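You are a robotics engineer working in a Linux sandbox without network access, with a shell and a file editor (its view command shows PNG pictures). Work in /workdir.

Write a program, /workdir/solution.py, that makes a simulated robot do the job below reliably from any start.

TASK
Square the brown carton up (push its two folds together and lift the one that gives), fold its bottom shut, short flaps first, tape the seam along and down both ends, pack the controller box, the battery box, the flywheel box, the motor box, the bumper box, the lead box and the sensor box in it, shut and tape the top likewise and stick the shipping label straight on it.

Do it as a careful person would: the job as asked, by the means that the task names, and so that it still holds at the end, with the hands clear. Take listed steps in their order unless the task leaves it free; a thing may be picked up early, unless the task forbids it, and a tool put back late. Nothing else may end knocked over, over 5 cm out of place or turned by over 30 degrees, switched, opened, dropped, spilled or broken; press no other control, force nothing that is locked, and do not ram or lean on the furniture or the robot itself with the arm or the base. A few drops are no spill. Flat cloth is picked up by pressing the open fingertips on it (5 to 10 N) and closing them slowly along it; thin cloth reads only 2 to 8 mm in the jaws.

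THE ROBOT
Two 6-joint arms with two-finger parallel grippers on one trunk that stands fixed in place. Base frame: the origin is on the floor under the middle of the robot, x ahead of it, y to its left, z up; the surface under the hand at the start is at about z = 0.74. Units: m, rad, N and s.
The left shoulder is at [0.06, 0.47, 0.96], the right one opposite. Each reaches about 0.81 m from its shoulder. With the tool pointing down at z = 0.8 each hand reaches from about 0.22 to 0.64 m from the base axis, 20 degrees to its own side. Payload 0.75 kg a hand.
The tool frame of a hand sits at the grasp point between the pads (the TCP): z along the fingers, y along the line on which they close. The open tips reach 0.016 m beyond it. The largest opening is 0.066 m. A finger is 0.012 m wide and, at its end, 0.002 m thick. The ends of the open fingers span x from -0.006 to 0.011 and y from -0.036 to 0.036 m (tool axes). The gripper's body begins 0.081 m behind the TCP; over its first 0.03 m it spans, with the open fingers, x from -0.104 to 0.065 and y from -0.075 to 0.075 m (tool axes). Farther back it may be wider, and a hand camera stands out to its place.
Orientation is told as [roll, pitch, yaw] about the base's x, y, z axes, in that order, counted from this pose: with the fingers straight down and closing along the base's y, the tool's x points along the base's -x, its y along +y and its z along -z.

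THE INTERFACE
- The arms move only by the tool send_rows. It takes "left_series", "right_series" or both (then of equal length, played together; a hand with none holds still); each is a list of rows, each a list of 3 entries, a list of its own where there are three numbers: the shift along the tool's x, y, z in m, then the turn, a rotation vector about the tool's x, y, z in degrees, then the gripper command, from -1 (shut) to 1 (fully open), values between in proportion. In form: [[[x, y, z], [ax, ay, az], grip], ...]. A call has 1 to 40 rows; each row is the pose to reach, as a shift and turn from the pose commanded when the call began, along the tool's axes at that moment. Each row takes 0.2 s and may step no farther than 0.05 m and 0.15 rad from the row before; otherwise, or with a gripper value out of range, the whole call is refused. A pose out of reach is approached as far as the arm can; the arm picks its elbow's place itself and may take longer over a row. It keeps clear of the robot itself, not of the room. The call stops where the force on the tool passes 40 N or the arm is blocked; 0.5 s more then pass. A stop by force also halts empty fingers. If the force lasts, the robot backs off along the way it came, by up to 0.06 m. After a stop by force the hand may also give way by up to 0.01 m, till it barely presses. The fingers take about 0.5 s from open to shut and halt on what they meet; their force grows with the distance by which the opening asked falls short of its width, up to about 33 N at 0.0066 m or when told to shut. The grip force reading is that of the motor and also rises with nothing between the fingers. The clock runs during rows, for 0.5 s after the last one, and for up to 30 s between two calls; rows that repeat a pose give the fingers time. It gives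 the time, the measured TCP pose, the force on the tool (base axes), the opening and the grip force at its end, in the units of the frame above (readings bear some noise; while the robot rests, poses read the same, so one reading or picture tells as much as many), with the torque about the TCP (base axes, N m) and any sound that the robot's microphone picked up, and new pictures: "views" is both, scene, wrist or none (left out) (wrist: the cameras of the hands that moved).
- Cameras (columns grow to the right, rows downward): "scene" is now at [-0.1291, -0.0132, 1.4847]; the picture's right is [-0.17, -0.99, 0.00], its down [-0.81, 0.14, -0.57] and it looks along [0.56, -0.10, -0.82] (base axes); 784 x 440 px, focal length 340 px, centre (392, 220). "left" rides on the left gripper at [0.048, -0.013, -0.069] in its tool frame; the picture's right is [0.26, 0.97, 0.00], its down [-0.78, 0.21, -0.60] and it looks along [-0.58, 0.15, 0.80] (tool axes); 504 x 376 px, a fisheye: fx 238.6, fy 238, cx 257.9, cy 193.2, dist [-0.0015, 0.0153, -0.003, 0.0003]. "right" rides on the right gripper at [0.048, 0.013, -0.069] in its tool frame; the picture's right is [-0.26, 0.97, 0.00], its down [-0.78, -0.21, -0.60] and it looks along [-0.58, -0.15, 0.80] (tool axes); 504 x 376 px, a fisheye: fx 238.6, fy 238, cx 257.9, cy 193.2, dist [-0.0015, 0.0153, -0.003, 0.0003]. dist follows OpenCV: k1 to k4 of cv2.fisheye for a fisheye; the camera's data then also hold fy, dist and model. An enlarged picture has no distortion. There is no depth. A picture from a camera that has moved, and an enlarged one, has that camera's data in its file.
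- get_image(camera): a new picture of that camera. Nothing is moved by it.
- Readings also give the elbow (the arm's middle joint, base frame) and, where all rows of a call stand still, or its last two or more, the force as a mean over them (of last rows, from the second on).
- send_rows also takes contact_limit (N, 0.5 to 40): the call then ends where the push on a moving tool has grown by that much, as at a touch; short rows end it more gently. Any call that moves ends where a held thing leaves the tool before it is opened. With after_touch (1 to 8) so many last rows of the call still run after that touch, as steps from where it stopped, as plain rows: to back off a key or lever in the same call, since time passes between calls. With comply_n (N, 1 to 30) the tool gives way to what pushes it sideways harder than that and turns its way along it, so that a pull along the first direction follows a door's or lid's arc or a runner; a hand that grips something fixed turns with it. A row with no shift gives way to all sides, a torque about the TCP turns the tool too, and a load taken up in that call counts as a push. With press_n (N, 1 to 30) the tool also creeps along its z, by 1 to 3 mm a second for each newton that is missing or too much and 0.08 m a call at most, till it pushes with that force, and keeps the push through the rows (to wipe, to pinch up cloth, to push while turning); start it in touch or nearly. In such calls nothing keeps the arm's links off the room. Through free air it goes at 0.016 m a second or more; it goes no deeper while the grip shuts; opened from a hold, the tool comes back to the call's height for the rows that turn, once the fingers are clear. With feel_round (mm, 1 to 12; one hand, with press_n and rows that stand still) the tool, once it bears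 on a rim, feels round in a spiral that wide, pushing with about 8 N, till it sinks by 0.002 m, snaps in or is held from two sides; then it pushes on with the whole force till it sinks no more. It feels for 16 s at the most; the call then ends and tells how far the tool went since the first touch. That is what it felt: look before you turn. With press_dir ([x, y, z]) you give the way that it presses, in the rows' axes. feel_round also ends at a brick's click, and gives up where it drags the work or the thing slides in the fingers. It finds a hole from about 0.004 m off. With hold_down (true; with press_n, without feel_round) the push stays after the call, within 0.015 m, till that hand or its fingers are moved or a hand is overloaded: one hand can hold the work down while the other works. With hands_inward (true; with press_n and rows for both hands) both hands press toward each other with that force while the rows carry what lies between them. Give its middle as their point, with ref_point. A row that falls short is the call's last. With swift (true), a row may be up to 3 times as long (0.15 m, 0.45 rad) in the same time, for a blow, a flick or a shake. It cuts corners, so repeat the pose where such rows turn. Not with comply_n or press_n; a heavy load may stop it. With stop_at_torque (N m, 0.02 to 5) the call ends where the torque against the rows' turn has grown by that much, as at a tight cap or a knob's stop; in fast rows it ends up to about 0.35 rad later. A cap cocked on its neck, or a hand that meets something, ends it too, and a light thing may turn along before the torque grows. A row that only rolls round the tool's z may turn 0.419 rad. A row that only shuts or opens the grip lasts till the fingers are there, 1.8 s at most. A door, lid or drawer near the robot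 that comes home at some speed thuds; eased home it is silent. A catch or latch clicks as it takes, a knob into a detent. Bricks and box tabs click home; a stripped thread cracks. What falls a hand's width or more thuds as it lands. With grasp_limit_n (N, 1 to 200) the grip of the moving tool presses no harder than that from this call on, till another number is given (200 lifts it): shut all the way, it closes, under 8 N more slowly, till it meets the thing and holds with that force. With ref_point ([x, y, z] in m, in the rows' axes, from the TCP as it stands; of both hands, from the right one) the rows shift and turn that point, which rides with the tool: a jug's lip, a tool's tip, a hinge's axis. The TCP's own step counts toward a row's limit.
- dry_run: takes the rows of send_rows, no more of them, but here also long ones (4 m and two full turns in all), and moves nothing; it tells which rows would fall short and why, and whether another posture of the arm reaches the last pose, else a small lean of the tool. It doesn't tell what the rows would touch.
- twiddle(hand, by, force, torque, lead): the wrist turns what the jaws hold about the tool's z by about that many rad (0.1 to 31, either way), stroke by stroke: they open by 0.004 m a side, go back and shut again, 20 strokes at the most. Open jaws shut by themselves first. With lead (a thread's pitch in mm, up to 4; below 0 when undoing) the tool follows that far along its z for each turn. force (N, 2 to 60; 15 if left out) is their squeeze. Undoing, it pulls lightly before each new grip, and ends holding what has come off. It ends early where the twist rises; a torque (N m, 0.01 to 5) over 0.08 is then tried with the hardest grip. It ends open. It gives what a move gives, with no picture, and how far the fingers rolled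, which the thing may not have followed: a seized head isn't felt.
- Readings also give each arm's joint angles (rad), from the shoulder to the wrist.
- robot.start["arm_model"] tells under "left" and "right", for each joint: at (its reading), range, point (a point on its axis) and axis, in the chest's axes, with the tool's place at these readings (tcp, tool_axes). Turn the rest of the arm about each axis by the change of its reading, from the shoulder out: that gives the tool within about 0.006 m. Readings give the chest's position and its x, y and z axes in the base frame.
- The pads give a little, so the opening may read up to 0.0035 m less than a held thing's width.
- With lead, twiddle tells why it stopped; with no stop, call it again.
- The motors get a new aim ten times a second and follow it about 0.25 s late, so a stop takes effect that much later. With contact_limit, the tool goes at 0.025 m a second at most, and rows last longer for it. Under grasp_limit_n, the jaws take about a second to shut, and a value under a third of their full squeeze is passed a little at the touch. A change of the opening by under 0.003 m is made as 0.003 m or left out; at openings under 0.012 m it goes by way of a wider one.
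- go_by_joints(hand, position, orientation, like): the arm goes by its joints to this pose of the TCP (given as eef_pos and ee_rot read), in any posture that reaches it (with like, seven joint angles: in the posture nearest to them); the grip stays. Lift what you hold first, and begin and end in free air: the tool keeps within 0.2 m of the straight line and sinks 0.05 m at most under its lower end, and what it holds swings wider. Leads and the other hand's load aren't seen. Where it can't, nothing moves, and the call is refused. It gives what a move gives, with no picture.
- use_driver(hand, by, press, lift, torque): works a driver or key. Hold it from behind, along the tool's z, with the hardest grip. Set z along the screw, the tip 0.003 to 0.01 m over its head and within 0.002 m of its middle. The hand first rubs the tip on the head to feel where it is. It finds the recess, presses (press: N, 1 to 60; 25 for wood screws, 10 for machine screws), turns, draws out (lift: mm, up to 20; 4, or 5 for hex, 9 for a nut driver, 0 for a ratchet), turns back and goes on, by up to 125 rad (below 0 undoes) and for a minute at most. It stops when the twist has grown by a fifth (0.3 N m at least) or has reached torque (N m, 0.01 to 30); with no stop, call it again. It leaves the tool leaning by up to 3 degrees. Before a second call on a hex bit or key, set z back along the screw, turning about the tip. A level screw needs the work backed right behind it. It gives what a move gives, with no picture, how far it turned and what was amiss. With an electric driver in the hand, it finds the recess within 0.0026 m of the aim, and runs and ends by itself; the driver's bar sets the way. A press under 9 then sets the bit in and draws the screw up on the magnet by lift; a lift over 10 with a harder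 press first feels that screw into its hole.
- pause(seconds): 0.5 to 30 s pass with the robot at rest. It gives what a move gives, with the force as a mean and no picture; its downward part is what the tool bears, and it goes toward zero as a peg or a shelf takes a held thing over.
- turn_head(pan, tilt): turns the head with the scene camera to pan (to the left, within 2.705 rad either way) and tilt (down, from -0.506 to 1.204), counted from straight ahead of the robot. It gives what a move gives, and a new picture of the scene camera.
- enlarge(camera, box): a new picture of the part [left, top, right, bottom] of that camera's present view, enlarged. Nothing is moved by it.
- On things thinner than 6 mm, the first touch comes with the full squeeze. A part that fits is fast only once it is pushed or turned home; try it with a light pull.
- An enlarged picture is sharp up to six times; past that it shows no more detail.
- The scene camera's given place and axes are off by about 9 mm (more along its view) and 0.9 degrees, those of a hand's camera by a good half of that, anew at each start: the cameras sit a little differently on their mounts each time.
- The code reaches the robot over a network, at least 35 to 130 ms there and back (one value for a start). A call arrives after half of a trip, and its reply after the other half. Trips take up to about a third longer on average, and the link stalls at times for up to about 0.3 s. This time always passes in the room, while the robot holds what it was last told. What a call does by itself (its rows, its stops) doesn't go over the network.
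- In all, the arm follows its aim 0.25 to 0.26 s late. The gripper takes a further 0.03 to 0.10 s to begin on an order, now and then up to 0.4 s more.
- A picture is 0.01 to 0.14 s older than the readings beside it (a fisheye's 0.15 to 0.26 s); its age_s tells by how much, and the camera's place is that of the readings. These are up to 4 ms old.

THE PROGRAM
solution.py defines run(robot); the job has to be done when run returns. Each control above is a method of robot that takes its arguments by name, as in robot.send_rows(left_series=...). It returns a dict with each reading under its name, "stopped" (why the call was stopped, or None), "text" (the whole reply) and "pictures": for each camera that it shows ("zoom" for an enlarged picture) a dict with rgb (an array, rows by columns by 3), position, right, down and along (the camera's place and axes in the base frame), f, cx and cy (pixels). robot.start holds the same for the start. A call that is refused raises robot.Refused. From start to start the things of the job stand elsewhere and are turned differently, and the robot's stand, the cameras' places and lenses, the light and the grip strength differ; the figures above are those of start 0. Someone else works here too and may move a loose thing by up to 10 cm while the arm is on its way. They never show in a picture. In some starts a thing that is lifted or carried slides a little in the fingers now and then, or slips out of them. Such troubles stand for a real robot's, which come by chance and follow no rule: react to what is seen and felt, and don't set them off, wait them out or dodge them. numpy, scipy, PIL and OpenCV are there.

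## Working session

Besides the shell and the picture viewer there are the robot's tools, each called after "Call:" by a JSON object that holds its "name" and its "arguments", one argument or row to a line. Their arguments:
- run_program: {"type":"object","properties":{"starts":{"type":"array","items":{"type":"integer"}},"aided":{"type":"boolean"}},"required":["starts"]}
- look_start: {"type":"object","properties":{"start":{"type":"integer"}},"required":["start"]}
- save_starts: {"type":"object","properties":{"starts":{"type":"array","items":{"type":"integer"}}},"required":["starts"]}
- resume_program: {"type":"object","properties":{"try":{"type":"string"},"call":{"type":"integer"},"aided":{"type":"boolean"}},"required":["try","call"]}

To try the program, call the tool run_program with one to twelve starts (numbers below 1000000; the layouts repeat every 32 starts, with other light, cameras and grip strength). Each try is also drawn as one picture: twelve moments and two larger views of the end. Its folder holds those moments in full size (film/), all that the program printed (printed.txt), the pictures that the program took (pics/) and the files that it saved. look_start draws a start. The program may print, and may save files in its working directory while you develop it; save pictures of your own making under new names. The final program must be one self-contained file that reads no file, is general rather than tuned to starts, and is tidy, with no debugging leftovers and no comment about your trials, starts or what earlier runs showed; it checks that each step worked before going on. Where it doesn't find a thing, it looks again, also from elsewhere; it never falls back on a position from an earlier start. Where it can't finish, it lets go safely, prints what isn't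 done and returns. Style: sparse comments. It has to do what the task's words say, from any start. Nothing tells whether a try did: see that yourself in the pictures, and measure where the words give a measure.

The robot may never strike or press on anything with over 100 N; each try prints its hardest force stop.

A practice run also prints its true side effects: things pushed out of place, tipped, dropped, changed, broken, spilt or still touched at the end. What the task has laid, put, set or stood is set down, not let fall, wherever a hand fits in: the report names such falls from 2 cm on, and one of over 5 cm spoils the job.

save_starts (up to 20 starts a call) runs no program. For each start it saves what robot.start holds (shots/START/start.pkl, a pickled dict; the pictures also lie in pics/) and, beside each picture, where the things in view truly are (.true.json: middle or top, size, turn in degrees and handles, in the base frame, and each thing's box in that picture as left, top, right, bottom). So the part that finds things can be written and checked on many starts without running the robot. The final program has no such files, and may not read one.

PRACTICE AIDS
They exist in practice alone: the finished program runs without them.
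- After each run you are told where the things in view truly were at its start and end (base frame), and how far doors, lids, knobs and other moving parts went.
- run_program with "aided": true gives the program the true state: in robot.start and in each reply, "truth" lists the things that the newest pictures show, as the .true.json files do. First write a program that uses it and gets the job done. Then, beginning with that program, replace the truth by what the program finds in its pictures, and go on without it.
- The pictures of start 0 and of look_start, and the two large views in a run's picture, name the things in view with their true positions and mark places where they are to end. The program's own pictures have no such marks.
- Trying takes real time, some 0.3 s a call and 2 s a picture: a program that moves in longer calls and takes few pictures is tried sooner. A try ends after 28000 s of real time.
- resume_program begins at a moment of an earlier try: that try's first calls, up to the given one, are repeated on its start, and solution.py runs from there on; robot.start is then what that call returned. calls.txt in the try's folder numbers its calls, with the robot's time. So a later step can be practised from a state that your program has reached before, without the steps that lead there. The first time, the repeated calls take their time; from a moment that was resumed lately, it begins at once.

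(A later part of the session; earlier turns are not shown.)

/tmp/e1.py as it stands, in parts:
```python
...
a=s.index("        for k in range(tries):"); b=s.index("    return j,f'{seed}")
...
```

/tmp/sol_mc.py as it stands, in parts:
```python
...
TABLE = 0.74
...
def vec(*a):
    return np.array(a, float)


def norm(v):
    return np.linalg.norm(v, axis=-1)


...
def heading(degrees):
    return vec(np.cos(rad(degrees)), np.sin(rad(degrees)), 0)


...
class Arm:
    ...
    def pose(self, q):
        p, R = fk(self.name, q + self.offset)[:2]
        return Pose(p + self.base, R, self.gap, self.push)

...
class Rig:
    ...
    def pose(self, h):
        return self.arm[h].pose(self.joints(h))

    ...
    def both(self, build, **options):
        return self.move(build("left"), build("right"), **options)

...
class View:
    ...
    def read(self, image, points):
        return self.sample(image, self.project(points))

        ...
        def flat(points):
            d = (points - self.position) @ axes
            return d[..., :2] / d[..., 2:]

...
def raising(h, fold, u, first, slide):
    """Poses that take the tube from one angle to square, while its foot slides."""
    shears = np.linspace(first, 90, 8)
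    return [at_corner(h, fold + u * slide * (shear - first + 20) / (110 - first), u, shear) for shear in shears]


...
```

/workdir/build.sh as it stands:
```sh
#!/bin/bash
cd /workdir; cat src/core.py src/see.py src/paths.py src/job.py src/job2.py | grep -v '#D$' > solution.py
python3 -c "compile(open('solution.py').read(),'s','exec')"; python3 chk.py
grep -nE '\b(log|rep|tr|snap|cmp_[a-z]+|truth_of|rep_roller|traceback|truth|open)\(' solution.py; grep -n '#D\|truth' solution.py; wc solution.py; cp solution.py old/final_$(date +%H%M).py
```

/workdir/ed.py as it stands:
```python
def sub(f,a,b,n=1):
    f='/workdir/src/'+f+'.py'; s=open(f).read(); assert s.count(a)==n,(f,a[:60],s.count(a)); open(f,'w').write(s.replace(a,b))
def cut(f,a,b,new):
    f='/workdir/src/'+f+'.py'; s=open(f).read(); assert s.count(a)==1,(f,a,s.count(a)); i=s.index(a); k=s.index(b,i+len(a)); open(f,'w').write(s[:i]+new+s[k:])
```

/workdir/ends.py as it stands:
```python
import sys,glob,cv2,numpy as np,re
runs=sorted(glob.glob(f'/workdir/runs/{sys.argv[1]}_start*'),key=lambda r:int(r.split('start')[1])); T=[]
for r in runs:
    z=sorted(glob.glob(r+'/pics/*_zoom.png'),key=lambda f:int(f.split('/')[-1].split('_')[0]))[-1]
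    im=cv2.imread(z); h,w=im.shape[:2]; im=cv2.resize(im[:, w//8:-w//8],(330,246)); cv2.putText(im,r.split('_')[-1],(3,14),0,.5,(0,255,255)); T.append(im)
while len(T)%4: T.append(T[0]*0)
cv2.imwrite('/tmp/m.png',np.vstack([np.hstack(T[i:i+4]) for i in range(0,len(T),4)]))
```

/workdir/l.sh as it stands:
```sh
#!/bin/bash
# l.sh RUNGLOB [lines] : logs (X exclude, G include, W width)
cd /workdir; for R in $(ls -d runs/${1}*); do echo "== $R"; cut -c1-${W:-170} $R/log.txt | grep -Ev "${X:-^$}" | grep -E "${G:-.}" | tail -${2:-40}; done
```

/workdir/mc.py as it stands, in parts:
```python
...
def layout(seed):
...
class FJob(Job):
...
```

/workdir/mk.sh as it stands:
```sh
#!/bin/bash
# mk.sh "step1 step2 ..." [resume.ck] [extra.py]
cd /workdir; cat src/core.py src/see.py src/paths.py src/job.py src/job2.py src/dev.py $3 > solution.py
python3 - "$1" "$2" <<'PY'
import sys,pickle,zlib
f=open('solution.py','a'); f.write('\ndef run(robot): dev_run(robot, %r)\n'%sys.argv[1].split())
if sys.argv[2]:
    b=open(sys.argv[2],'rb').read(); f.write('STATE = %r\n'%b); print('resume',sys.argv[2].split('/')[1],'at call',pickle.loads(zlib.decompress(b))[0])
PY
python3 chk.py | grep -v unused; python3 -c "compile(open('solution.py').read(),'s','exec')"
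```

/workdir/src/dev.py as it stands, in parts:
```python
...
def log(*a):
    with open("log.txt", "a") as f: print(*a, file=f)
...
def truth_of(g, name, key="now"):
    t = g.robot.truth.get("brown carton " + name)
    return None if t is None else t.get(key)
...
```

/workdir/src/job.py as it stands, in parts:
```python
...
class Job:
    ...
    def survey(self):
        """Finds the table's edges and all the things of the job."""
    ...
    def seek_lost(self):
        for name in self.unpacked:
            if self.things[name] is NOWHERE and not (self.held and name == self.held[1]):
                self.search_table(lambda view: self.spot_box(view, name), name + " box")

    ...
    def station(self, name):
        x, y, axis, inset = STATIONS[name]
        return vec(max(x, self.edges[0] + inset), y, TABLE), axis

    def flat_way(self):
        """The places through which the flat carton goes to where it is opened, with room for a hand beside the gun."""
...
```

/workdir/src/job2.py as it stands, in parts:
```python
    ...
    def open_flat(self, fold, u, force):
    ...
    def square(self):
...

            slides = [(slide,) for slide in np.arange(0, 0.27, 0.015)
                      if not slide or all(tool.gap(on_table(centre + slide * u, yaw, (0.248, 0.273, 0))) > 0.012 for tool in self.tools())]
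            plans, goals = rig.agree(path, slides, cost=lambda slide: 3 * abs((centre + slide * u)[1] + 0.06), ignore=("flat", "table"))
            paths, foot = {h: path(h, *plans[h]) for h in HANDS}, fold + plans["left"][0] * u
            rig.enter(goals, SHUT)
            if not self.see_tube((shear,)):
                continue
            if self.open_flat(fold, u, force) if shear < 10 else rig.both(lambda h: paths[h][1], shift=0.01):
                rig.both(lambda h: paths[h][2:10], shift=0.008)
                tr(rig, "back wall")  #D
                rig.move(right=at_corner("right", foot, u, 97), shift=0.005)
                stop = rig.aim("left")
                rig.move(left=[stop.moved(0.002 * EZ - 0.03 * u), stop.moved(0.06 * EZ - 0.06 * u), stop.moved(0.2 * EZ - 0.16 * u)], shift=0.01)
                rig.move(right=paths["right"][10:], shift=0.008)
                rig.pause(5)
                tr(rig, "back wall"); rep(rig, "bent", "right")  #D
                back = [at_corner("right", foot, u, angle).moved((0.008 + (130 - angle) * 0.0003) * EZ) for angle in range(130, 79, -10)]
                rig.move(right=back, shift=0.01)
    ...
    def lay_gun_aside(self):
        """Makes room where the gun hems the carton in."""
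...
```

```bash
cd /workdir && grep -n "def sliding" -A16 src/paths.py; grep -n "def flat_way" -A16 src/job.py; grep -n "def station" -A16 src/job.py
```

```text
10:def sliding(h, places, along, near, lean, twist):
11-    """Fingertips on top of the flat carton, to either side of a point near its middle; they take it through these places."""
12-    def pose(centre, yaw, up=0.0, force=0.0):
13-        outward, middle = SIDE[h] * heading(yaw), centre + along * heading(yaw) + near * heading(yaw - 90)
14-        return tip_at(middle + 0.12 * outward + (0.014 + up) * EZ, leant(outward, lean, twist), 0.04, -force * EZ)
15-
16-    return [pose(*places[0], 0.07), pose(*places[0], 0.01), *(pose(*place, 0, 9) for place in places), pose(*places[-1]), pose(*places[-1], 0.05)]
17-
18-
19-def at_fold(h, fold, u, squeeze, lift=0.0, up=0.0):
20-    """A shut hand at its fold of the flat carton; `fold` is the left one."""
21-    if h == "left":
22-        return tip_at(fold + (squeeze / 2 - 0.004) * u + up * EZ, leant(-u, 27), SHUT)
23-    return tip_at(fold + (0.42 - squeeze / 2) * u + (0.002 + lift + up) * EZ, leant(-u, 10), SHUT)
24-
25-
26-def at_corner(h, foot, u, shear):
340:    def flat_way(self):
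341-        """The places through which the flat carton goes to where it is opened, with room for a hand beside the gun."""
342-        (start, yaw), (goal, turned) = self.flat, self.station("open")
343-        needs = (0.0, (0.43, 0.29, 0)), (0.205, (0.1, 0.11, 0))
344-        while any(tool.gap(on_table(goal + along * heading(turned), turned, size)) < 0 for tool in self.tools() for along, size in needs):
345-            goal = goal + vec(-0.001, 0.005, 0)
346-        y = max(start[1], goal[1])
347-        return [(start, yaw), (vec(start[0], y, TABLE), yaw), (vec(goal[0], y, TABLE), turned), (goal, turned)]
348-
349-    def work_room(self):
350-        """The parts of the table that the carton and the hands will need."""
351-        room = [on_table(*self.station(name), BODY + (0.07, 0.07, 0)) for name in STATIONS if name != "open"]
352-        if self.carton:
353-            return room
354-        way = self.flat_way()
355-        centre, yaw = way[-1]
356-        return room + [on_table(centre - 0.25 * heading(yaw), yaw, (0.12, 0.15, 0.1))] + [on_table(*place, (0.43, 0.3, 0.1)) for place in way]
336:    def station(self, name):
337-        x, y, axis, inset = STATIONS[name]
338-        return vec(max(x, self.edges[0] + inset), y, TABLE), axis
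339-
340-    def flat_way(self):
341-        """The places through which the flat carton goes to where it is opened, with room for a hand beside the gun."""
342-        (start, yaw), (goal, turned) = self.flat, self.station("open")
343-        needs = (0.0, (0.43, 0.29, 0)), (0.205, (0.1, 0.11, 0))
344-        while any(tool.gap(on_table(goal + along * heading(turned), turned, size)) < 0 for tool in self.tools() for along, size in needs):
345-            goal = goal + vec(-0.001, 0.005, 0)
346-        y = max(start[1], goal[1])
347-        return [(start, yaw), (vec(start[0], y, TABLE), yaw), (vec(goal[0], y, TABLE), turned), (goal, turned)]
348-
349-    def work_room(self):
350-        """The parts of the table that the carton and the hands will need."""
351-        room = [on_table(*self.station(name), BODY + (0.07, 0.07, 0)) for name in STATIONS if name != "open"]
352-        if self.carton:
```

```bash
cd /workdir && cut -c1-130 runs/129_start31/log.txt | grep "squeeze \|STOP\|CK\|touch\|back wall\|agree" | awk '/CK square/{print;exit} {print}' | grep -v "(0, 0, 0, 0)\|right hand" | sed 's/send_rows STOP stopped//; s/the force on the tool passed its limit//; s/(the readings.*//' | tail -n +3 | head -90; echo; for s in 26 30; do grep "squeeze \|touch" runs/129_start$s/log.txt | head -14; done
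```

```text
CK clear #114 t=267
agree 1.74 {'left': (np.float64(0.18),), 'right': (np.float64(0.18),)}
touch left -0.8 [-0.    -0.001 -0.005] [-13.5   7.7  18.6]
touch right 0.7 [ 0.002  0.001 -0.005] [-4.5 -3.6 14.7]
   #143  in row 7 (left hand):  at 40 N 
  squeeze 0.018 apart 0.4169 F -11 7 z 0.0069 0.0285 178.0
  squeeze 0.024 apart 0.4168 F -14 13 z 0.0069 0.0294 178.0
  squeeze 0.030 apart 0.4167 F -17 18 z 0.0069 0.0290 178.0
  squeeze 0.036 apart 0.4163 F -20 19 z 0.0072 0.0273 178.0
  squeeze 0.042 apart 0.4165 F -23 23 z 0.0068 0.0266 178.0
  squeeze 0.048 apart 0.4167 F -25 26 z 0.0069 0.0263 178.0
   #150  in row 25 (left hand):  at 43 N 
   T back wall=178
   T back wall=178
agree 1.75 {'left': (np.float64(0.18),), 'right': (np.float64(0.18),)}
touch left -0.3 [-0.002  0.002 -0.006] [-13.8  10.6  20.6]
touch right -0.2 [ 0.001  0.001 -0.007] [-7.5 -6.7 18.5]
   #248  in row 6 (left hand):  at 41 N 
  squeeze 0.018 apart 0.4185 F -11 8 z 0.0054 0.0272 178.0
  squeeze 0.024 apart 0.4178 F -14 14 z 0.0051 0.0285 178.0
  squeeze 0.030 apart 0.4179 F -17 18 z 0.0050 0.0271 172.4
  squeeze 0.036 apart 0.4179 F -22 21 z 0.0050 0.0269 172.5
  squeeze 0.042 apart 0.4170 F -26 23 z 0.0051 0.0266 172.8
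   #254  in row 3 (left hand):  at 40 N 
   T back wall=178
   T back wall=178
agree 1.74 {'left': (np.float64(0.18),), 'right': (np.float64(0.18),)}
touch left 0.6 [-0.001 -0.    -0.007] [-12.3   8.8  19.2]
touch right -0.0 [-0.001  0.001 -0.007] [-9.2 -9.  19.7]
  squeeze 0.018 apart 0.4219 F -10 11 z 0.0044 0.0209 178.0
  squeeze 0.024 apart 0.4217 F -16 15 z 0.0047 0.0209 178.0
  squeeze 0.030 apart 0.4215 F -19 15 z 0.0047 0.0200 173.0
  squeeze 0.036 apart 0.4216 F -24 20 z 0.0045 0.0193 172.6
  squeeze 0.042 apart 0.4212 F -29 24 z 0.0046 0.0196 172.4
   #291  in row 1 (left hand):  at 44 N 
agree 1.74 {'left': (np.float64(0.195),), 'right': (np.float64(0.195),)}
touch left -0.1 [-0.002 -0.001 -0.006] [-11.5   9.7  16.7]
touch right -0.2 [-0.002 -0.001 -0.007] [-4.  -4.1 17.7]
  squeeze 0.018 apart 0.4206 F -17 9 z 0.0046 0.0223 178.0
  squeeze 0.024 apart 0.4205 F -20 12 z 0.0043 0.0212 178.0
  squeeze 0.030 apart 0.4196 F -19 16 z 0.0046 0.0205 173.3
  squeeze 0.036 apart 0.4196 F -24 19 z 0.0045 0.0196 173.5
   #323  in row 1 (left hand):  at 40 N 
agree 1.73 {'left': (np.float64(0.195),), 'right': (np.float64(0.195),)}
touch left -0.4 [-0.003  0.001 -0.006] [-9.   6.2 15. ]
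touch right 0.1 [ 0.001  0.    -0.004] [-5.  -3.4 12.7]
  squeeze 0.018 apart 0.4199 F -16 9 z 0.0049 0.0224 178.0
  squeeze 0.024 apart 0.4196 F -17 13 z 0.0049 0.0224 178.0
  squeeze 0.030 apart 0.4196 F -20 16 z 0.0049 0.0208 177.2
  squeeze 0.036 apart 0.4193 F -25 20 z 0.0051 0.0200 174.1
  squeeze 0.042 apart 0.4198 F -29 23 z 0.0042 0.0192 174.5
  squeeze 0.048 apart 0.4190 F -33 25 z 0.0045 0.0193 174.5
   #355  in row 1 (left hand):  at 50 N 
agree 1.75 {'left': (np.float64(0.18),), 'right': (np.float64(0.18),)}
touch left 0.2 [-0.003  0.002 -0.006] [-13.   11.4  20.4]
touch right 0.1 [-0.002 -0.001 -0.004] [-9.8 -7.6 15.5]
  squeeze 0.018 apart 0.4220 F -15 10 z 0.0047 0.0193 178.0
  squeeze 0.024 apart 0.4207 F -19 14 z 0.0052 0.0195 173.7
  squeeze 0.030 apart 0.4209 F -21 19 z 0.0048 0.0190 172.7
  squeeze 0.036 apart 0.4213 F -26 22 z 0.0050 0.0186 173.0
   T back wall=93
   T back wall=45
CK square #402 t=858

touch left -0.6 [-0.004  0.003 -0.005] [-7.5  6.4 11.7]
touch right 2.4 [ 0.002  0.    -0.006] [-7.5 -3.2 22.8]
  squeeze 0.018 apart 0.4242 F -12 12 z 0.0052 0.0209 178.0
  squeeze 0.024 apart 0.4240 F -18 15 z 0.0046 0.0220 174.3
  squeeze 0.030 apart 0.4243 F -23 19 z 0.0047 0.0210 171.8
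  squeeze 0.036 apart 0.4244 F -26 23 z 0.0044 0.0195 172.3
touch left 0.9 [-0.002  0.002 -0.007] [-5.4  4.9  8. ]
touch right 1.9 [ 0.002  0.002 -0.006] [-9.4 -5.4 20.8]
  squeeze 0.018 apart 0.4237 F -14 12 z 0.0042 0.0207 178.0
  squeeze 0.024 apart 0.4235 F -17 15 z 0.0045 0.0210 178.0
  squeeze 0.030 apart 0.4231 F -19 17 z 0.0042 0.0199 177.0
  squeeze 0.036 apart 0.4232 F -25 22 z 0.0040 0.0197 172.1
  squeeze 0.042 apart 0.4231 F -28 25 z 0.0041 0.0194 172.3
```

```bash
cd /workdir && grep -n "^STATIONS" -A3 src/*.py; cat > /tmp/g1.py <<'EOF'
exec(open('/workdir/mc.py').read().split("if __name__")[0])
out=[]
for s in range(32):
    j=FJob(layout(s)); j.survey(); w=j.flat_way(); out.append(f"{s}:{w[-1][0][1]*1000:.0f}/{j.flat[0][1]*1000:.0f}/g{j.gun[0][1]*1000:.0f}")
print(' '.join(out))
EOF
python3 /tmp/g1.py; sed -n '/def clear/,/^$/p' src/job.py;  sed -n '/def survey/,/^$/p' src/job.py
```

```text
src/job.py:6:STATIONS = {  # x, y and axis of the carton, and the least distance of its middle from the table's near edge
src/job.py-7-    "open": (0.395, -0.11, -92, 0.0), "stand": (0.35, -0.05, 105, 0.09), "tape": (0.395, -0.14, 125, 0.115),
src/job.py-8-    "turn": (0.455, -0.05, 95, 0.172), "pack": (0.37, 0.0, 122, 0.095), "label": (0.37, -0.025, 119, 0.11)}
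src/job.py-9-STACKS = ((-0.07, 26, 0.024), (0.007, 8, 0.0), (0.078, -14, -0.02))  # place on the carton's axis; the hand's lean and offset there
0:-110/-113/g-427 1:-110/-193/g-499 2:-110/-150/g-469 3:-90/-132/g-423 4:-110/-178/g-516 5:-110/-112/g-483 6:-110/-79/g-423 7:-75/-41/g-381 8:-110/-196/g-551 9:-50/82/g-328 10:-110/-182/g-519 11:-90/-87/g-426 12:-75/-98/g-442 13:-110/-101/g-443 14:-110/-149/g-555 15:-90/-93/g-432 16:-55/-58/g-385 17:-110/-140/g-479 18:-55/-41/g-340 19:-110/-155/g-528 20:-110/-114/g-440 21:-110/-218/g-468 22:-110/-180/g-507 23:-110/-190/g-534 24:-110/-58/g-441 25:-110/-90/g-449 26:-50/-64/g-383 27:-110/-167/g-493 28:-110/-124/g-470 29:-80/-10/g-430 30:-45/-86/g-389 31:20/3/g-315
    def clear(self):
        """Moves the boxes out of the carton's way, to where the left hand can get them."""
        relay = [(vec(x, y, 0), yaw) for x, y in ((0.37, 0.0), (0.4, 0.02), (0.34, -0.03), (0.42, -0.03)) for yaw in range(0, 360, 30)]
        slid = False
        self.seek_lost()
        for _ in range(30):
            room = self.work_room()
            astray = [k for k in BOXES if min(self.things[k].gap(b) for b in room) < 0 or not self.grasps("left", k)]
            if not astray:
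                self.rig.rest(*HANDS)
                before = {k: b.centre for k, b in self.things.items()}
                self.survey()
                if all(norm(self.things[k].centre - before[k]) < 0.015 for k in before):
                    return
                continue
            astray.sort(key=lambda k: (self.floor_at(self.things[k].centre) == TABLE, -self.things[k].centre[1]))
            remote = [k for k in astray if not self.grasps("left", k)]
            beside = [k for k in BOXES if any(k != a and self.things[k].gap(self.things[a]) < 0.04 for a in astray)]
            if not (any(self.shift_box("left", k, self.parking(k, room)) for k in astray)
                    or any(self.shift_box(h, k, relay, askew) for askew in (False, True) for k in remote for h in HANDS[::-1])
                    or any(self.rake(h, k) for k in remote for h in HANDS)
                    or any(self.shift_box("left", k, self.parking(k, room)) for k in beside)):
                if slid or any(self.things[k].gap(on_table(*place, (0.42, 0.28, 0))) < 0 for k in astray for place in self.flat_way()):
                    break
                slid = True
                self.slide_flat()
        raise Failed("the boxes cannot be cleared out of the way")

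    def survey(self):
        """Finds the table's edges and all the things of the job."""
        eyes = self.eyes
        ends, side = eyes.scene().find_table()
        self.edges = ends[:, 0].max(), side
        self.note_flat(eyes.scene(on_table(*self.flat, (0.6, 0.46, 0.01)).corners()))
        right = eyes.scene(cuboid((0.26, 0.8), (-0.66, 0.0), (TABLE, TABLE + 0.08)))
        self.note_gun(right)
        self.note_label(right)
        self.see_boxes()
        self.seek_lost()
        cmp_all(self)  #D
```

```bash
cd /workdir && sed -n 26,48p src/paths.py; sed -n '/    def both/,/^$/p;/    def move/,/^$/p' src/core.py
```

```text
def at_corner(h, foot, u, shear):
    """The left hand behind the tube's foot, the right one over its raised corner."""
    squeeze = np.interp(shear, (25, 60, 90, 100), (0.016, 0.008, 0.008, 0))
    if h == "left":
        return tip_at(foot + 0.003 * EZ + (squeeze / 2 - 0.006) * u, leant(-u, np.interp(shear, (35, 90), (27, 50))), SHUT)
    up = u * np.cos(rad(shear)) + EZ * np.sin(rad(shear))
    R = leant(-u, np.interp(shear, (30, 90, 115), (10, 27, 38)))
    down = np.interp(shear, (70, 97), (0, 0.012)) * unit(up + EZ)
    return tip_at(foot + (0.244 - squeeze / 2) * u + 0.17 * up + 0.008 * EZ + R @ vec(-0.011, 0, 0.014) - down, R, SHUT)


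def raising(h, fold, u, first, slide):
    """Poses that take the tube from one angle to square, while its foot slides."""
    shears = np.linspace(first, 90, 8)
    return [at_corner(h, fold + u * slide * (shear - first + 20) / (110 - first), u, shear) for shear in shears]


def standing_up(h, centre, yaw, shear, far, goal, pitch, most):
    """Pinching the near short flaps and tipping the lying carton over its far edge: approach, turn, and leaving."""
    height = np.interp(pitch, (15, 35), (0.058, 0.04))
    ahead = heading(yaw + wrap(goal.axis - yaw, 180) + 90)
    start, end = centre + far * heading(yaw + 90), goal.centre - 0.089 * ahead

    def moved(self, shift=0.0, gap=None, push=(0, 0, 0)):
        return Pose(self.p + shift, self.R, self.gap if gap is None else gap, push)

    def move(self, left=None, right=None, shift=0.02, turn=0.08, **options):
        """Straight lines through poses; lists for both hands are of equal length and run together."""
        paths = {h: w if isinstance(w, list) else [w] for h, w in zip(HANDS, (left, right)) if w is not None}
        dense = {h: [self.aim(h)] for h in paths}
        for leg in zip(*paths.values()):
            n = max(steps_between(dense[h][-1], to, shift, turn) for h, to in zip(paths, leg))
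            for h, to in zip(paths, leg):
                dense[h] += between(dense[h][-1], to, n)
        tracks = {}
        for h, path in dense.items():
            Q = self.arm[h].track(path[1:], self.arm[h].want)
            if margin(Q).min() < -0.02:
                raise Failed(f"the {h} hand cannot reach {np.round(path[-1].p, 3)}")
            tracks[h] = [(q, a.gap, a.push) for q, a in zip(Q, path[1:])]
        return self.play(tracks, **options)

    def both(self, build, **options):
        return self.move(build("left"), build("right"), **options)
```

```bash
cd /workdir && cat > /tmp/e2.py <<'EOF'
from ed import *
sub('job2','''            if self.open_flat(fold, u, force) if shear < 10 else rig.both(lambda h: paths[h][1], shift=0.01):
                rig.both(lambda h: paths[h][2:10], shift=0.008)
''','''            ready = self.open_flat(fold, u, force) if shear < 10 else rig.both(lambda h: paths[h][1], shift=0.01)
            gives = ready and rig.both(lambda h: paths[h][2:4], shift=0.008) and norm(rig.pose("right").tip - rig.pose("left").tip) < 0.41
            log("gives", gives, round(norm(rig.pose("right").tip - rig.pose("left").tip), 4), truth_of(rig, "back wall"))  #D
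            if gives and rig.both(lambda h: paths[h][4:10], shift=0.008):
''')
sub('job','''        slid = False
        self.seek_lost()
''','''        slid = False
        self.seek_lost()
        if self.flat_way()[-1][0][1] > self.station("open")[0][1] + 0.08:
            self.lay_gun_aside()
''')
EOF
PYTHONPATH=. python3 /tmp/e2.py; cat > /tmp/g2.py <<'EOF'
exec(open('/workdir/mc.py').read().split("if __name__")[0])
u=heading(-92); f=vec(.39,.1,TABLE)
for first in (30,35,50,70):
    print([round(norm(a.tip-b.tip),3) for a,b in zip(raising('left',f,u,first,0.1),raising('right',f,u,first,0.1))])
EOF
python3 /tmp/g2.py; python3 mc.py '[31,63,9,18]'
```

```text
[np.float64(0.403), np.float64(0.397), np.float64(0.388), np.float64(0.377), np.float64(0.363), np.float64(0.345), np.float64(0.325), np.float64(0.303)]
[np.float64(0.4), np.float64(0.392), np.float64(0.383), np.float64(0.372), np.float64(0.359), np.float64(0.342), np.float64(0.323), np.float64(0.303)]
[np.float64(0.384), np.float64(0.377), np.float64(0.368), np.float64(0.357), np.float64(0.345), np.float64(0.332), np.float64(0.318), np.float64(0.303)]
[np.float64(0.352), np.float64(0.345), np.float64(0.339), np.float64(0.332), np.float64(0.325), np.float64(0.318), np.float64(0.31), np.float64(0.303)]
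31 ok t7 ASIDE conl leal ASIDE 
63 ok t7 ASIDE conl leal ASIDE 
9 ok t9 buml leal 
18 ok t8 batl leal leal 
```

```bash
cd /workdir && python3 - <<'EOF'
from ed import *
sub('job2','paths[h][2:4], shift=0.008) and norm(rig.pose("right").tip - rig.pose("left").tip) < 0.41','paths[h][2:5], shift=0.008) and norm(rig.pose("right").tip - rig.pose("left").tip) < 0.407')
sub('job2','paths[h][4:10]','paths[h][5:10]')
EOF
./mk.sh "$(cat ALL)"; W=150 G='FAIL|STOP|DONE|thud|fallen' ./l.sh '129_start2*' 8;  W=150 G='FAIL|STOP|DONE|thud|fallen' ./l.sh '129_start30' 8; awk '/CK square/{f=1} f' runs/129_start31/log.txt | grep -E "FAIL|STOP|thud|CK" | cut -c1-120
```

```text
undefined self top
== runs/129_start26
DONE
== runs/129_start28
DONE
== runs/129_start29
DONE
== runs/129_start30
DONE
CK square #402 t=858
CK stand_up #419 t=903
CK tape_bottom1 #621 t=1279
CK turn_round1 #651 t=1359
CK tape_bottom2 #777 t=1615
CK lay_down #812 t=1705
CK turn_upright #832 t=1750
   #854 go_by_joints STOP stopped (left hand): the held thing left the tool; the commanded pose is now the measured one
CK pack #1059 t=2156
CK tape_top1 #1257 t=2547
CK turn_round2 #1287 t=2627
CK tape_top2 #1351 t=2756
CK stick_label #1411 t=2870
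CK press_label #1432 t=2901
CK return_gun #1432 t=2901
```

Call:
{"name": "run_program", "arguments": {
  "starts": [31,63,41,50],
  "aided": true
}}

```text
start 31: the program ran to its end; ended at 2028 s after 992 calls; force stops 0; side effects: none; picture: runs/130_start31/film.png
truly, at the start (base frame, m): brown carton middle [0.436, 0.087, 0.742], turned -87.0 degrees; controller box middle [0.411, 0.301, 0.752], turned -19.0 degrees; brown carton inside top [0.391, 0.085, 0.828], turned -87.0 degrees; battery box middle [0.343, 0.427, 0.756], turned -164.0 degrees; flywheel box middle [0.581, 0.361, 0.75], turned -9.0 degrees; motor box middle [0.315, 0.278, 0.759], turned 2.0 degrees; bumper box middle [0.619, 0.232, 0.754], turned 150.0 degrees; lead box middle [0.636, 0.078, 0.753], turned -40.0 degrees; sensor box middle [0.464, 0.411, 0.751], turned -108.0 degrees; shipping label middle [0.657, -0.202, 0.815], turned -76.0 degrees; brown carton back bottom flap middle [0.35, -0.088, 0.752], turned to 0.0 degrees (shut 90.0, open 0.0); brown carton back wall middle [0.444, -0.083, 0.752], turned to 178.0 degrees (shut 90.0, open 0.0); brown carton front bottom flap middle [0.342, 0.082, 0.742], turned to 0.0 degrees (shut 90.0, open 0.0); brown carton left bottom flap middle [0.344, 0.117, 0.749], turned to 0.0 degrees (shut 90.0, open 0.0); brown carton left wall middle [0.434, 0.122, 0.749], turned to 2.0 degrees (shut 90.0, open 0.0); brown carton back top flap middle [0.538, -0.078, 0.752], turned to 0.0 degrees (shut 90.0, open 0.0)
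truly, at the end (base frame, m): brown carton middle [0.446, 0.002, 0.792], turned -64.0 degrees; controller box middle [0.333, 0.03, 0.759], turned -62.0 degrees; brown carton inside top [0.368, -0.037, 0.748], turned -64.0 degrees; battery box middle [0.335, 0.028, 0.787], turned -62.0 degrees; flywheel box middle [0.368, -0.039, 0.753], turned 117.0 degrees; motor box middle [0.371, -0.044, 0.782], turned 117.0 degrees; bumper box middle [0.401, -0.106, 0.761], turned 117.0 degrees; lead box middle [0.401, -0.104, 0.788], turned -63.0 degrees; sensor box middle [0.37, -0.04, 0.812], turned 27.0 degrees; shipping label middle [0.402, -0.017, 0.845], turned 27.0 degrees; red tape gun middle [0.418, -0.295, 0.769], turned 1.0 degrees
truly, parts that move: brown carton back bottom flap turns from 90 (shut) to 0 (open) degrees: 0 at the start, -0.8 to 90.4 on the way, 90 at the end; brown carton back wall turns from 90 (shut) to 0 (open) degrees: 178 at the start, 45 to 178 on the way, 88.9 at the end; brown carton front bottom flap turns from 90 (shut) to 0 (open) degrees: 0 at the start, 0 to 90.4 on the way, 90 at the end; brown carton left bottom flap turns from 90 (shut) to 0 (open) degrees: 0 at the start, -1.8 to 153.8 on the way, 89.7 at the end; brown carton left wall turns from 90 (shut) to 0 (open) degrees: 2 at the start, 2 to 95.2 on the way, 91.1 at the end; brown carton back top flap turns from 90 (shut) to 0 (open) degrees: 0 at the start, -1.1 to 90.3 on the way, 89.9 at the end; brown carton left top flap turns from 90 (shut) to 0 (open) degrees: 0 at the start, -1.5 to 107.4 on the way, 89.9 at the end; brown carton front top flap turns from 90 (shut) to 0 (open) degrees: 0 at the start, -0.8 to 90.3 on the way, 90.2 at the end

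start 63: the program ran to its end; ended at 1938 s after 968 calls; force stops 0; side effects: none; picture: runs/130_start63/film.png
truly, at the start (base frame, m): brown carton middle [0.436, 0.087, 0.742], turned -87.0 degrees; controller box middle [0.411, 0.301, 0.752], turned -19.0 degrees; brown carton inside top [0.391, 0.085, 0.828], turned -87.0 degrees; battery box middle [0.343, 0.427, 0.756], turned -164.0 degrees; flywheel box middle [0.581, 0.361, 0.75], turned -9.0 degrees; motor box middle [0.315, 0.278, 0.759], turned 2.0 degrees; bumper box middle [0.619, 0.232, 0.754], turned 150.0 degrees; lead box middle [0.636, 0.078, 0.753], turned -40.0 degrees; sensor box middle [0.464, 0.411, 0.751], turned -108.0 degrees; shipping label middle [0.657, -0.202, 0.815], turned -76.0 degrees; brown carton back bottom flap middle [0.35, -0.088, 0.752], turned to 0.0 degrees (shut 90.0, open 0.0); brown carton front bottom flap middle [0.342, 0.082, 0.742], turned to 0.0 degrees (shut 90.0, open 0.0); brown carton left bottom flap middle [0.344, 0.117, 0.749], turned to 0.0 degrees (shut 90.0, open 0.0); brown carton back wall middle [0.444, -0.083, 0.752], turned to 178.0 degrees (shut 90.0, open 0.0); brown carton left wall middle [0.434, 0.122, 0.749], turned to 2.0 degrees (shut 90.0, open 0.0); brown carton back top flap middle [0.538, -0.078, 0.752], turned to 0.0 degrees (shut 90.0, open 0.0)
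truly, at the end (base frame, m): brown carton middle [0.453, 0.006, 0.792], turned -62.0 degrees; controller box middle [0.338, 0.039, 0.759], turned -62.0 degrees; brown carton inside top [0.376, -0.034, 0.748], turned -62.0 degrees; battery box middle [0.34, 0.032, 0.787], turned -62.0 degrees; flywheel box middle [0.373, -0.035, 0.753], turned 118.0 degrees; motor box middle [0.377, -0.037, 0.782], turned 116.0 degrees; bumper box middle [0.41, -0.099, 0.761], turned 117.0 degrees; lead box middle [0.408, -0.104, 0.788], turned -63.0 degrees; sensor box middle [0.378, -0.037, 0.812], turned 27.0 degrees; shipping label middle [0.411, -0.011, 0.845], turned 28.0 degrees; red tape gun middle [0.418, -0.292, 0.769], turned 2.0 degrees
truly, parts that move: brown carton back bottom flap turns from 90 (shut) to 0 (open) degrees: 0 at the start, -0.5 to 90.4 on the way, 90 at the end; brown carton front bottom flap turns from 90 (shut) to 0 (open) degrees: 0 at the start, 0 to 90.4 on the way, 90 at the end; brown carton left bottom flap turns from 90 (shut) to 0 (open) degrees: 0 at the start, -1.2 to 153.3 on the way, 89.7 at the end; brown carton back wall turns from 90 (shut) to 0 (open) degrees: 178 at the start, 45 to 178 on the way, 88 at the end; brown carton left wall turns from 90 (shut) to 0 (open) degrees: 2 at the start, 2 to 98 on the way, 92 at the end; brown carton back top flap turns from 90 (shut) to 0 (open) degrees: 0 at the start, -0.3 to 90.3 on the way, 90 at the end; brown carton right bottom flap turns from 90 (shut) to 0 (open) degrees: -0 at the start, -1.2 to 154.5 on the way, 89.7 at the end; brown carton left top flap turns from 90 (shut) to 0 (open) degrees: 0 at the start, -0.2 to 104 on the way, 89.9 at the end

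start 41: the program ran to its end; ended at 1943 s after 939 calls; force stops 0; side effects: none; picture: runs/130_start41/film.png
truly, at the start (base frame, m): brown carton middle [0.319, 0.164, 0.742], turned -85.0 degrees; controller box middle [0.518, 0.5, 0.752], turned 121.0 degrees; brown carton inside top [0.274, 0.16, 0.828], turned -85.0 degrees; battery box middle [0.389, 0.356, 0.756], turned 129.0 degrees; flywheel box middle [0.526, 0.343, 0.75], turned -22.0 degrees; motor box middle [0.41, 0.508, 0.759], turned -99.0 degrees; bumper box middle [0.552, 0.252, 0.754], turned 54.0 degrees; lead box middle [0.531, 0.135, 0.753], turned -45.0 degrees; sensor box middle [0.287, 0.433, 0.751], turned 73.0 degrees; shipping label middle [0.706, -0.189, 0.815], turned -83.0 degrees; brown carton back bottom flap middle [0.241, -0.014, 0.752], turned to 0.0 degrees (shut 90.0, open 0.0); brown carton back wall middle [0.335, -0.005, 0.752], turned to 178.0 degrees (shut 90.0, open 0.0); brown carton back top flap middle [0.428, 0.004, 0.752], turned to 0.0 degrees (shut 90.0, open 0.0); brown carton front bottom flap middle [0.225, 0.155, 0.742], turned to 0.0 degrees (shut 90.0, open 0.0); brown carton left bottom flap middle [0.226, 0.19, 0.749], turned to 0.0 degrees (shut 90.0, open 0.0); brown carton left wall middle [0.315, 0.199, 0.749], turned to 2.0 degrees (shut 90.0, open 0.0)
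truly, at the end (base frame, m): brown carton middle [0.457, 0.002, 0.792], turned -64.0 degrees; controller box middle [0.346, 0.026, 0.759], turned 115.0 degrees; brown carton inside top [0.379, -0.035, 0.748], turned -64.0 degrees; battery box middle [0.346, 0.026, 0.787], turned 117.0 degrees; flywheel box middle [0.378, -0.04, 0.753], turned 117.0 degrees; motor box middle [0.377, -0.038, 0.782], turned 27.0 degrees; bumper box middle [0.409, -0.102, 0.761], turned -62.0 degrees; lead box middle [0.41, -0.106, 0.788], turned -63.0 degrees; sensor box middle [0.378, -0.036, 0.812], turned -154.0 degrees; shipping label middle [0.414, -0.016, 0.845], turned 25.0 degrees; red tape gun middle [0.456, -0.333, 0.769], turned -12.0 degrees
truly, parts that move: brown carton back bottom flap turns from 90 (shut) to 0 (open) degrees: 0 at the start, 0 to 90.4 on the way, 90 at the end; brown carton back wall turns from 90 (shut) to 0 (open) degrees: 178 at the start, 45 to 178 on the way, 88.1 at the end; brown carton back top flap turns from 90 (shut) to 0 (open) degrees: 0 at the start, -0.9 to 90.3 on the way, 90 at the end; brown carton front bottom flap turns from 90 (shut) to 0 (open) degrees: 0 at the start, 0 to 90.4 on the way, 90 at the end; brown carton left bottom flap turns from 90 (shut) to 0 (open) degrees: 0 at the start, 0 to 153.8 on the way, 89.7 at the end; brown carton left wall turns from 90 (shut) to 0 (open) degrees: 2 at the start, 2 to 95.8 on the way, 91.9 at the end; brown carton left top flap turns from 90 (shut) to 0 (open) degrees: 0 at the start, -0.8 to 100.3 on the way, 89.9 at the end; brown carton front top flap turns from 90 (shut) to 0 (open) degrees: 0 at the start, -1.1 to 90.3 on the way, 90.2 at the end

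start 50: the program ran to its end; ended at 1892 s after 937 calls; force stops 0; side effects: none; picture: runs/130_start50/film.png
truly, at the start (base frame, m): brown carton middle [0.43, 0.044, 0.742], turned -94.0 degrees; controller box middle [0.581, 0.421, 0.752], turned -50.0 degrees; brown carton inside top [0.385, 0.047, 0.828], turned -94.0 degrees; battery box middle [0.39, 0.246, 0.756], turned 25.0 degrees; flywheel box middle [0.384, 0.362, 0.75], turned -84.0 degrees; motor box middle [0.303, 0.332, 0.759], turned -162.0 degrees; bumper box middle [0.474, 0.473, 0.754], turned -105.0 degrees; lead box middle [0.644, 0.131, 0.753], turned -128.0 degrees; sensor box middle [0.52, 0.328, 0.751], turned -20.0 degrees; shipping label middle [0.708, -0.206, 0.815], turned -105.0 degrees; brown carton back bottom flap middle [0.326, -0.12, 0.752], turned to 0.0 degrees (shut 90.0, open 0.0); brown carton front bottom flap middle [0.336, 0.05, 0.742], turned to 0.0 degrees (shut 90.0, open 0.0); brown carton left bottom flap middle [0.342, 0.085, 0.749], turned to 0.0 degrees (shut 90.0, open 0.0); brown carton back wall middle [0.419, -0.125, 0.752], turned to 178.0 degrees (shut 90.0, open 0.0); brown carton left wall middle [0.432, 0.079, 0.749], turned to 2.0 degrees (shut 90.0, open 0.0); brown carton back top flap middle [0.513, -0.131, 0.752], turned to 0.0 degrees (shut 90.0, open 0.0)
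truly, at the end (base frame, m): brown carton middle [0.443, 0.011, 0.792], turned -61.0 degrees; controller box middle [0.33, 0.033, 0.759], turned 118.0 degrees; brown carton inside top [0.367, -0.03, 0.748], turned -61.0 degrees; battery box middle [0.328, 0.036, 0.787], turned -61.0 degrees; flywheel box middle [0.367, -0.032, 0.753], turned 29.0 degrees; motor box middle [0.367, -0.031, 0.782], turned 119.0 degrees; bumper box middle [0.4, -0.095, 0.761], turned -62.0 degrees; lead box middle [0.401, -0.096, 0.788], turned 118.0 degrees; sensor box middle [0.368, -0.033, 0.812], turned 29.0 degrees; shipping label middle [0.4, -0.007, 0.845], turned 28.0 degrees; red tape gun middle [0.447, -0.322, 0.769], turned -7.0 degrees
truly, parts that move: brown carton back bottom flap turns from 90 (shut) to 0 (open) degrees: 0 at the start, -0.2 to 90.4 on the way, 90 at the end; brown carton front bottom flap turns from 90 (shut) to 0 (open) degrees: 0 at the start, -0.5 to 90.4 on the way, 90 at the end; brown carton left bottom flap turns from 90 (shut) to 0 (open) degrees: 0 at the start, -0.6 to 153.9 on the way, 89.7 at the end; brown carton back wall turns from 90 (shut) to 0 (open) degrees: 178 at the start, 45 to 178 on the way, 88 at the end; brown carton left wall turns from 90 (shut) to 0 (open) degrees: 2 at the start, 2 to 96.3 on the way, 92 at the end; brown carton back top flap turns from 90 (shut) to 0 (open) degrees: 0 at the start, 0 to 90.3 on the way, 89.9 at the end; brown carton left top flap turns from 90 (shut) to 0 (open) degrees: 0 at the start, -0.7 to 108.2 on the way, 89.9 at the end; brown carton front top flap turns from 90 (shut) to 0 (open) degrees: 0 at the start, -0.7 to 90.3 on the way, 90.2 at the end
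```

```bash
cd /workdir; W=140 G='FAIL|STOP|DONE|thud|fallen|gives' ./l.sh '130_*' 8; python3 ends.py 130; cat ends2.py | head -20
```

```text
== runs/130_start31
gives True 0.3936 136.6
DONE
== runs/130_start41
gives True 0.3955 136.9
DONE
== runs/130_start50
gives True 0.3938 136.0
DONE
== runs/130_start63
gives True 0.3969 138.1
DONE
import sys,glob,cv2,numpy as np
runs=sorted(glob.glob(f'/workdir/runs/{sys.argv[1]}_start*'),key=lambda r:int(r.split('start')[1])); T=[]
for r in runs:
    for z in sorted(glob.glob(r+'/pics/*_right.png'),key=lambda f:int(f.split('/')[-1].split('_')[0]))[-4:]:
        im=cv2.imread(z)[30:270,130:390]; im=cv2.resize(np.clip(im*(150/np.percentile(im,85)),0,255).astype(np.uint8),(168,155),interpolation=cv2.INTER_AREA); cv2.putText(im,r.split('start')[-1],(3,14),0,.5,(0,255,255)); T.append(im)
while len(T)%8: T.append(T[0]*0)
cv2.imwrite('/tmp/m.png',np.vstack([np.hstack(T[i:i+8]) for i in range(0,len(T),8)]))
```

View /tmp/m.png

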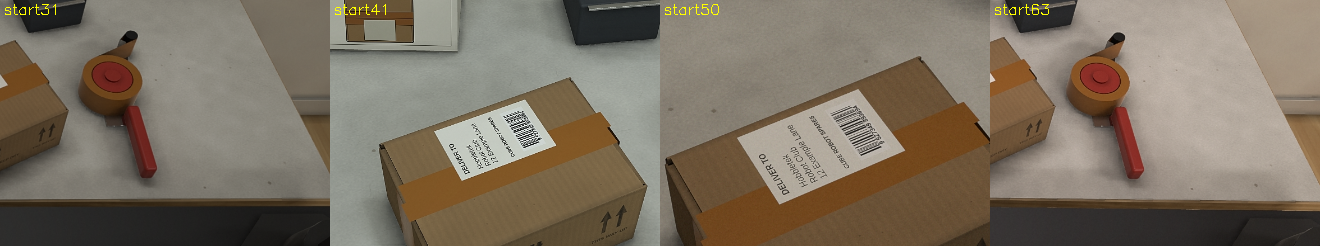

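```bash
cd /workdir && python3 ends2.py 130; ls runs/130_start50/film | tr '\n' ' '; ./build.sh; wc solution.py; cp solution.py old/final_0435.py; cp -r src old/src_131
```

```text
00_0s.png 01_65s.png 02_126s.png 03_183s.png 04_276s.png 05_435s.png 06_678s.png 07_886s.png 08_1094s.png 09_1281s.png 10_1585s.png 11_1892s.png undefined self top
897:            logs = np.log([self.read(self.rgb[..., k], points[:, None] + patch).mean(1) for k in range(3)]).T
  2632  16369 136260 solution.py
  2632  16369 136260 solution.py
```

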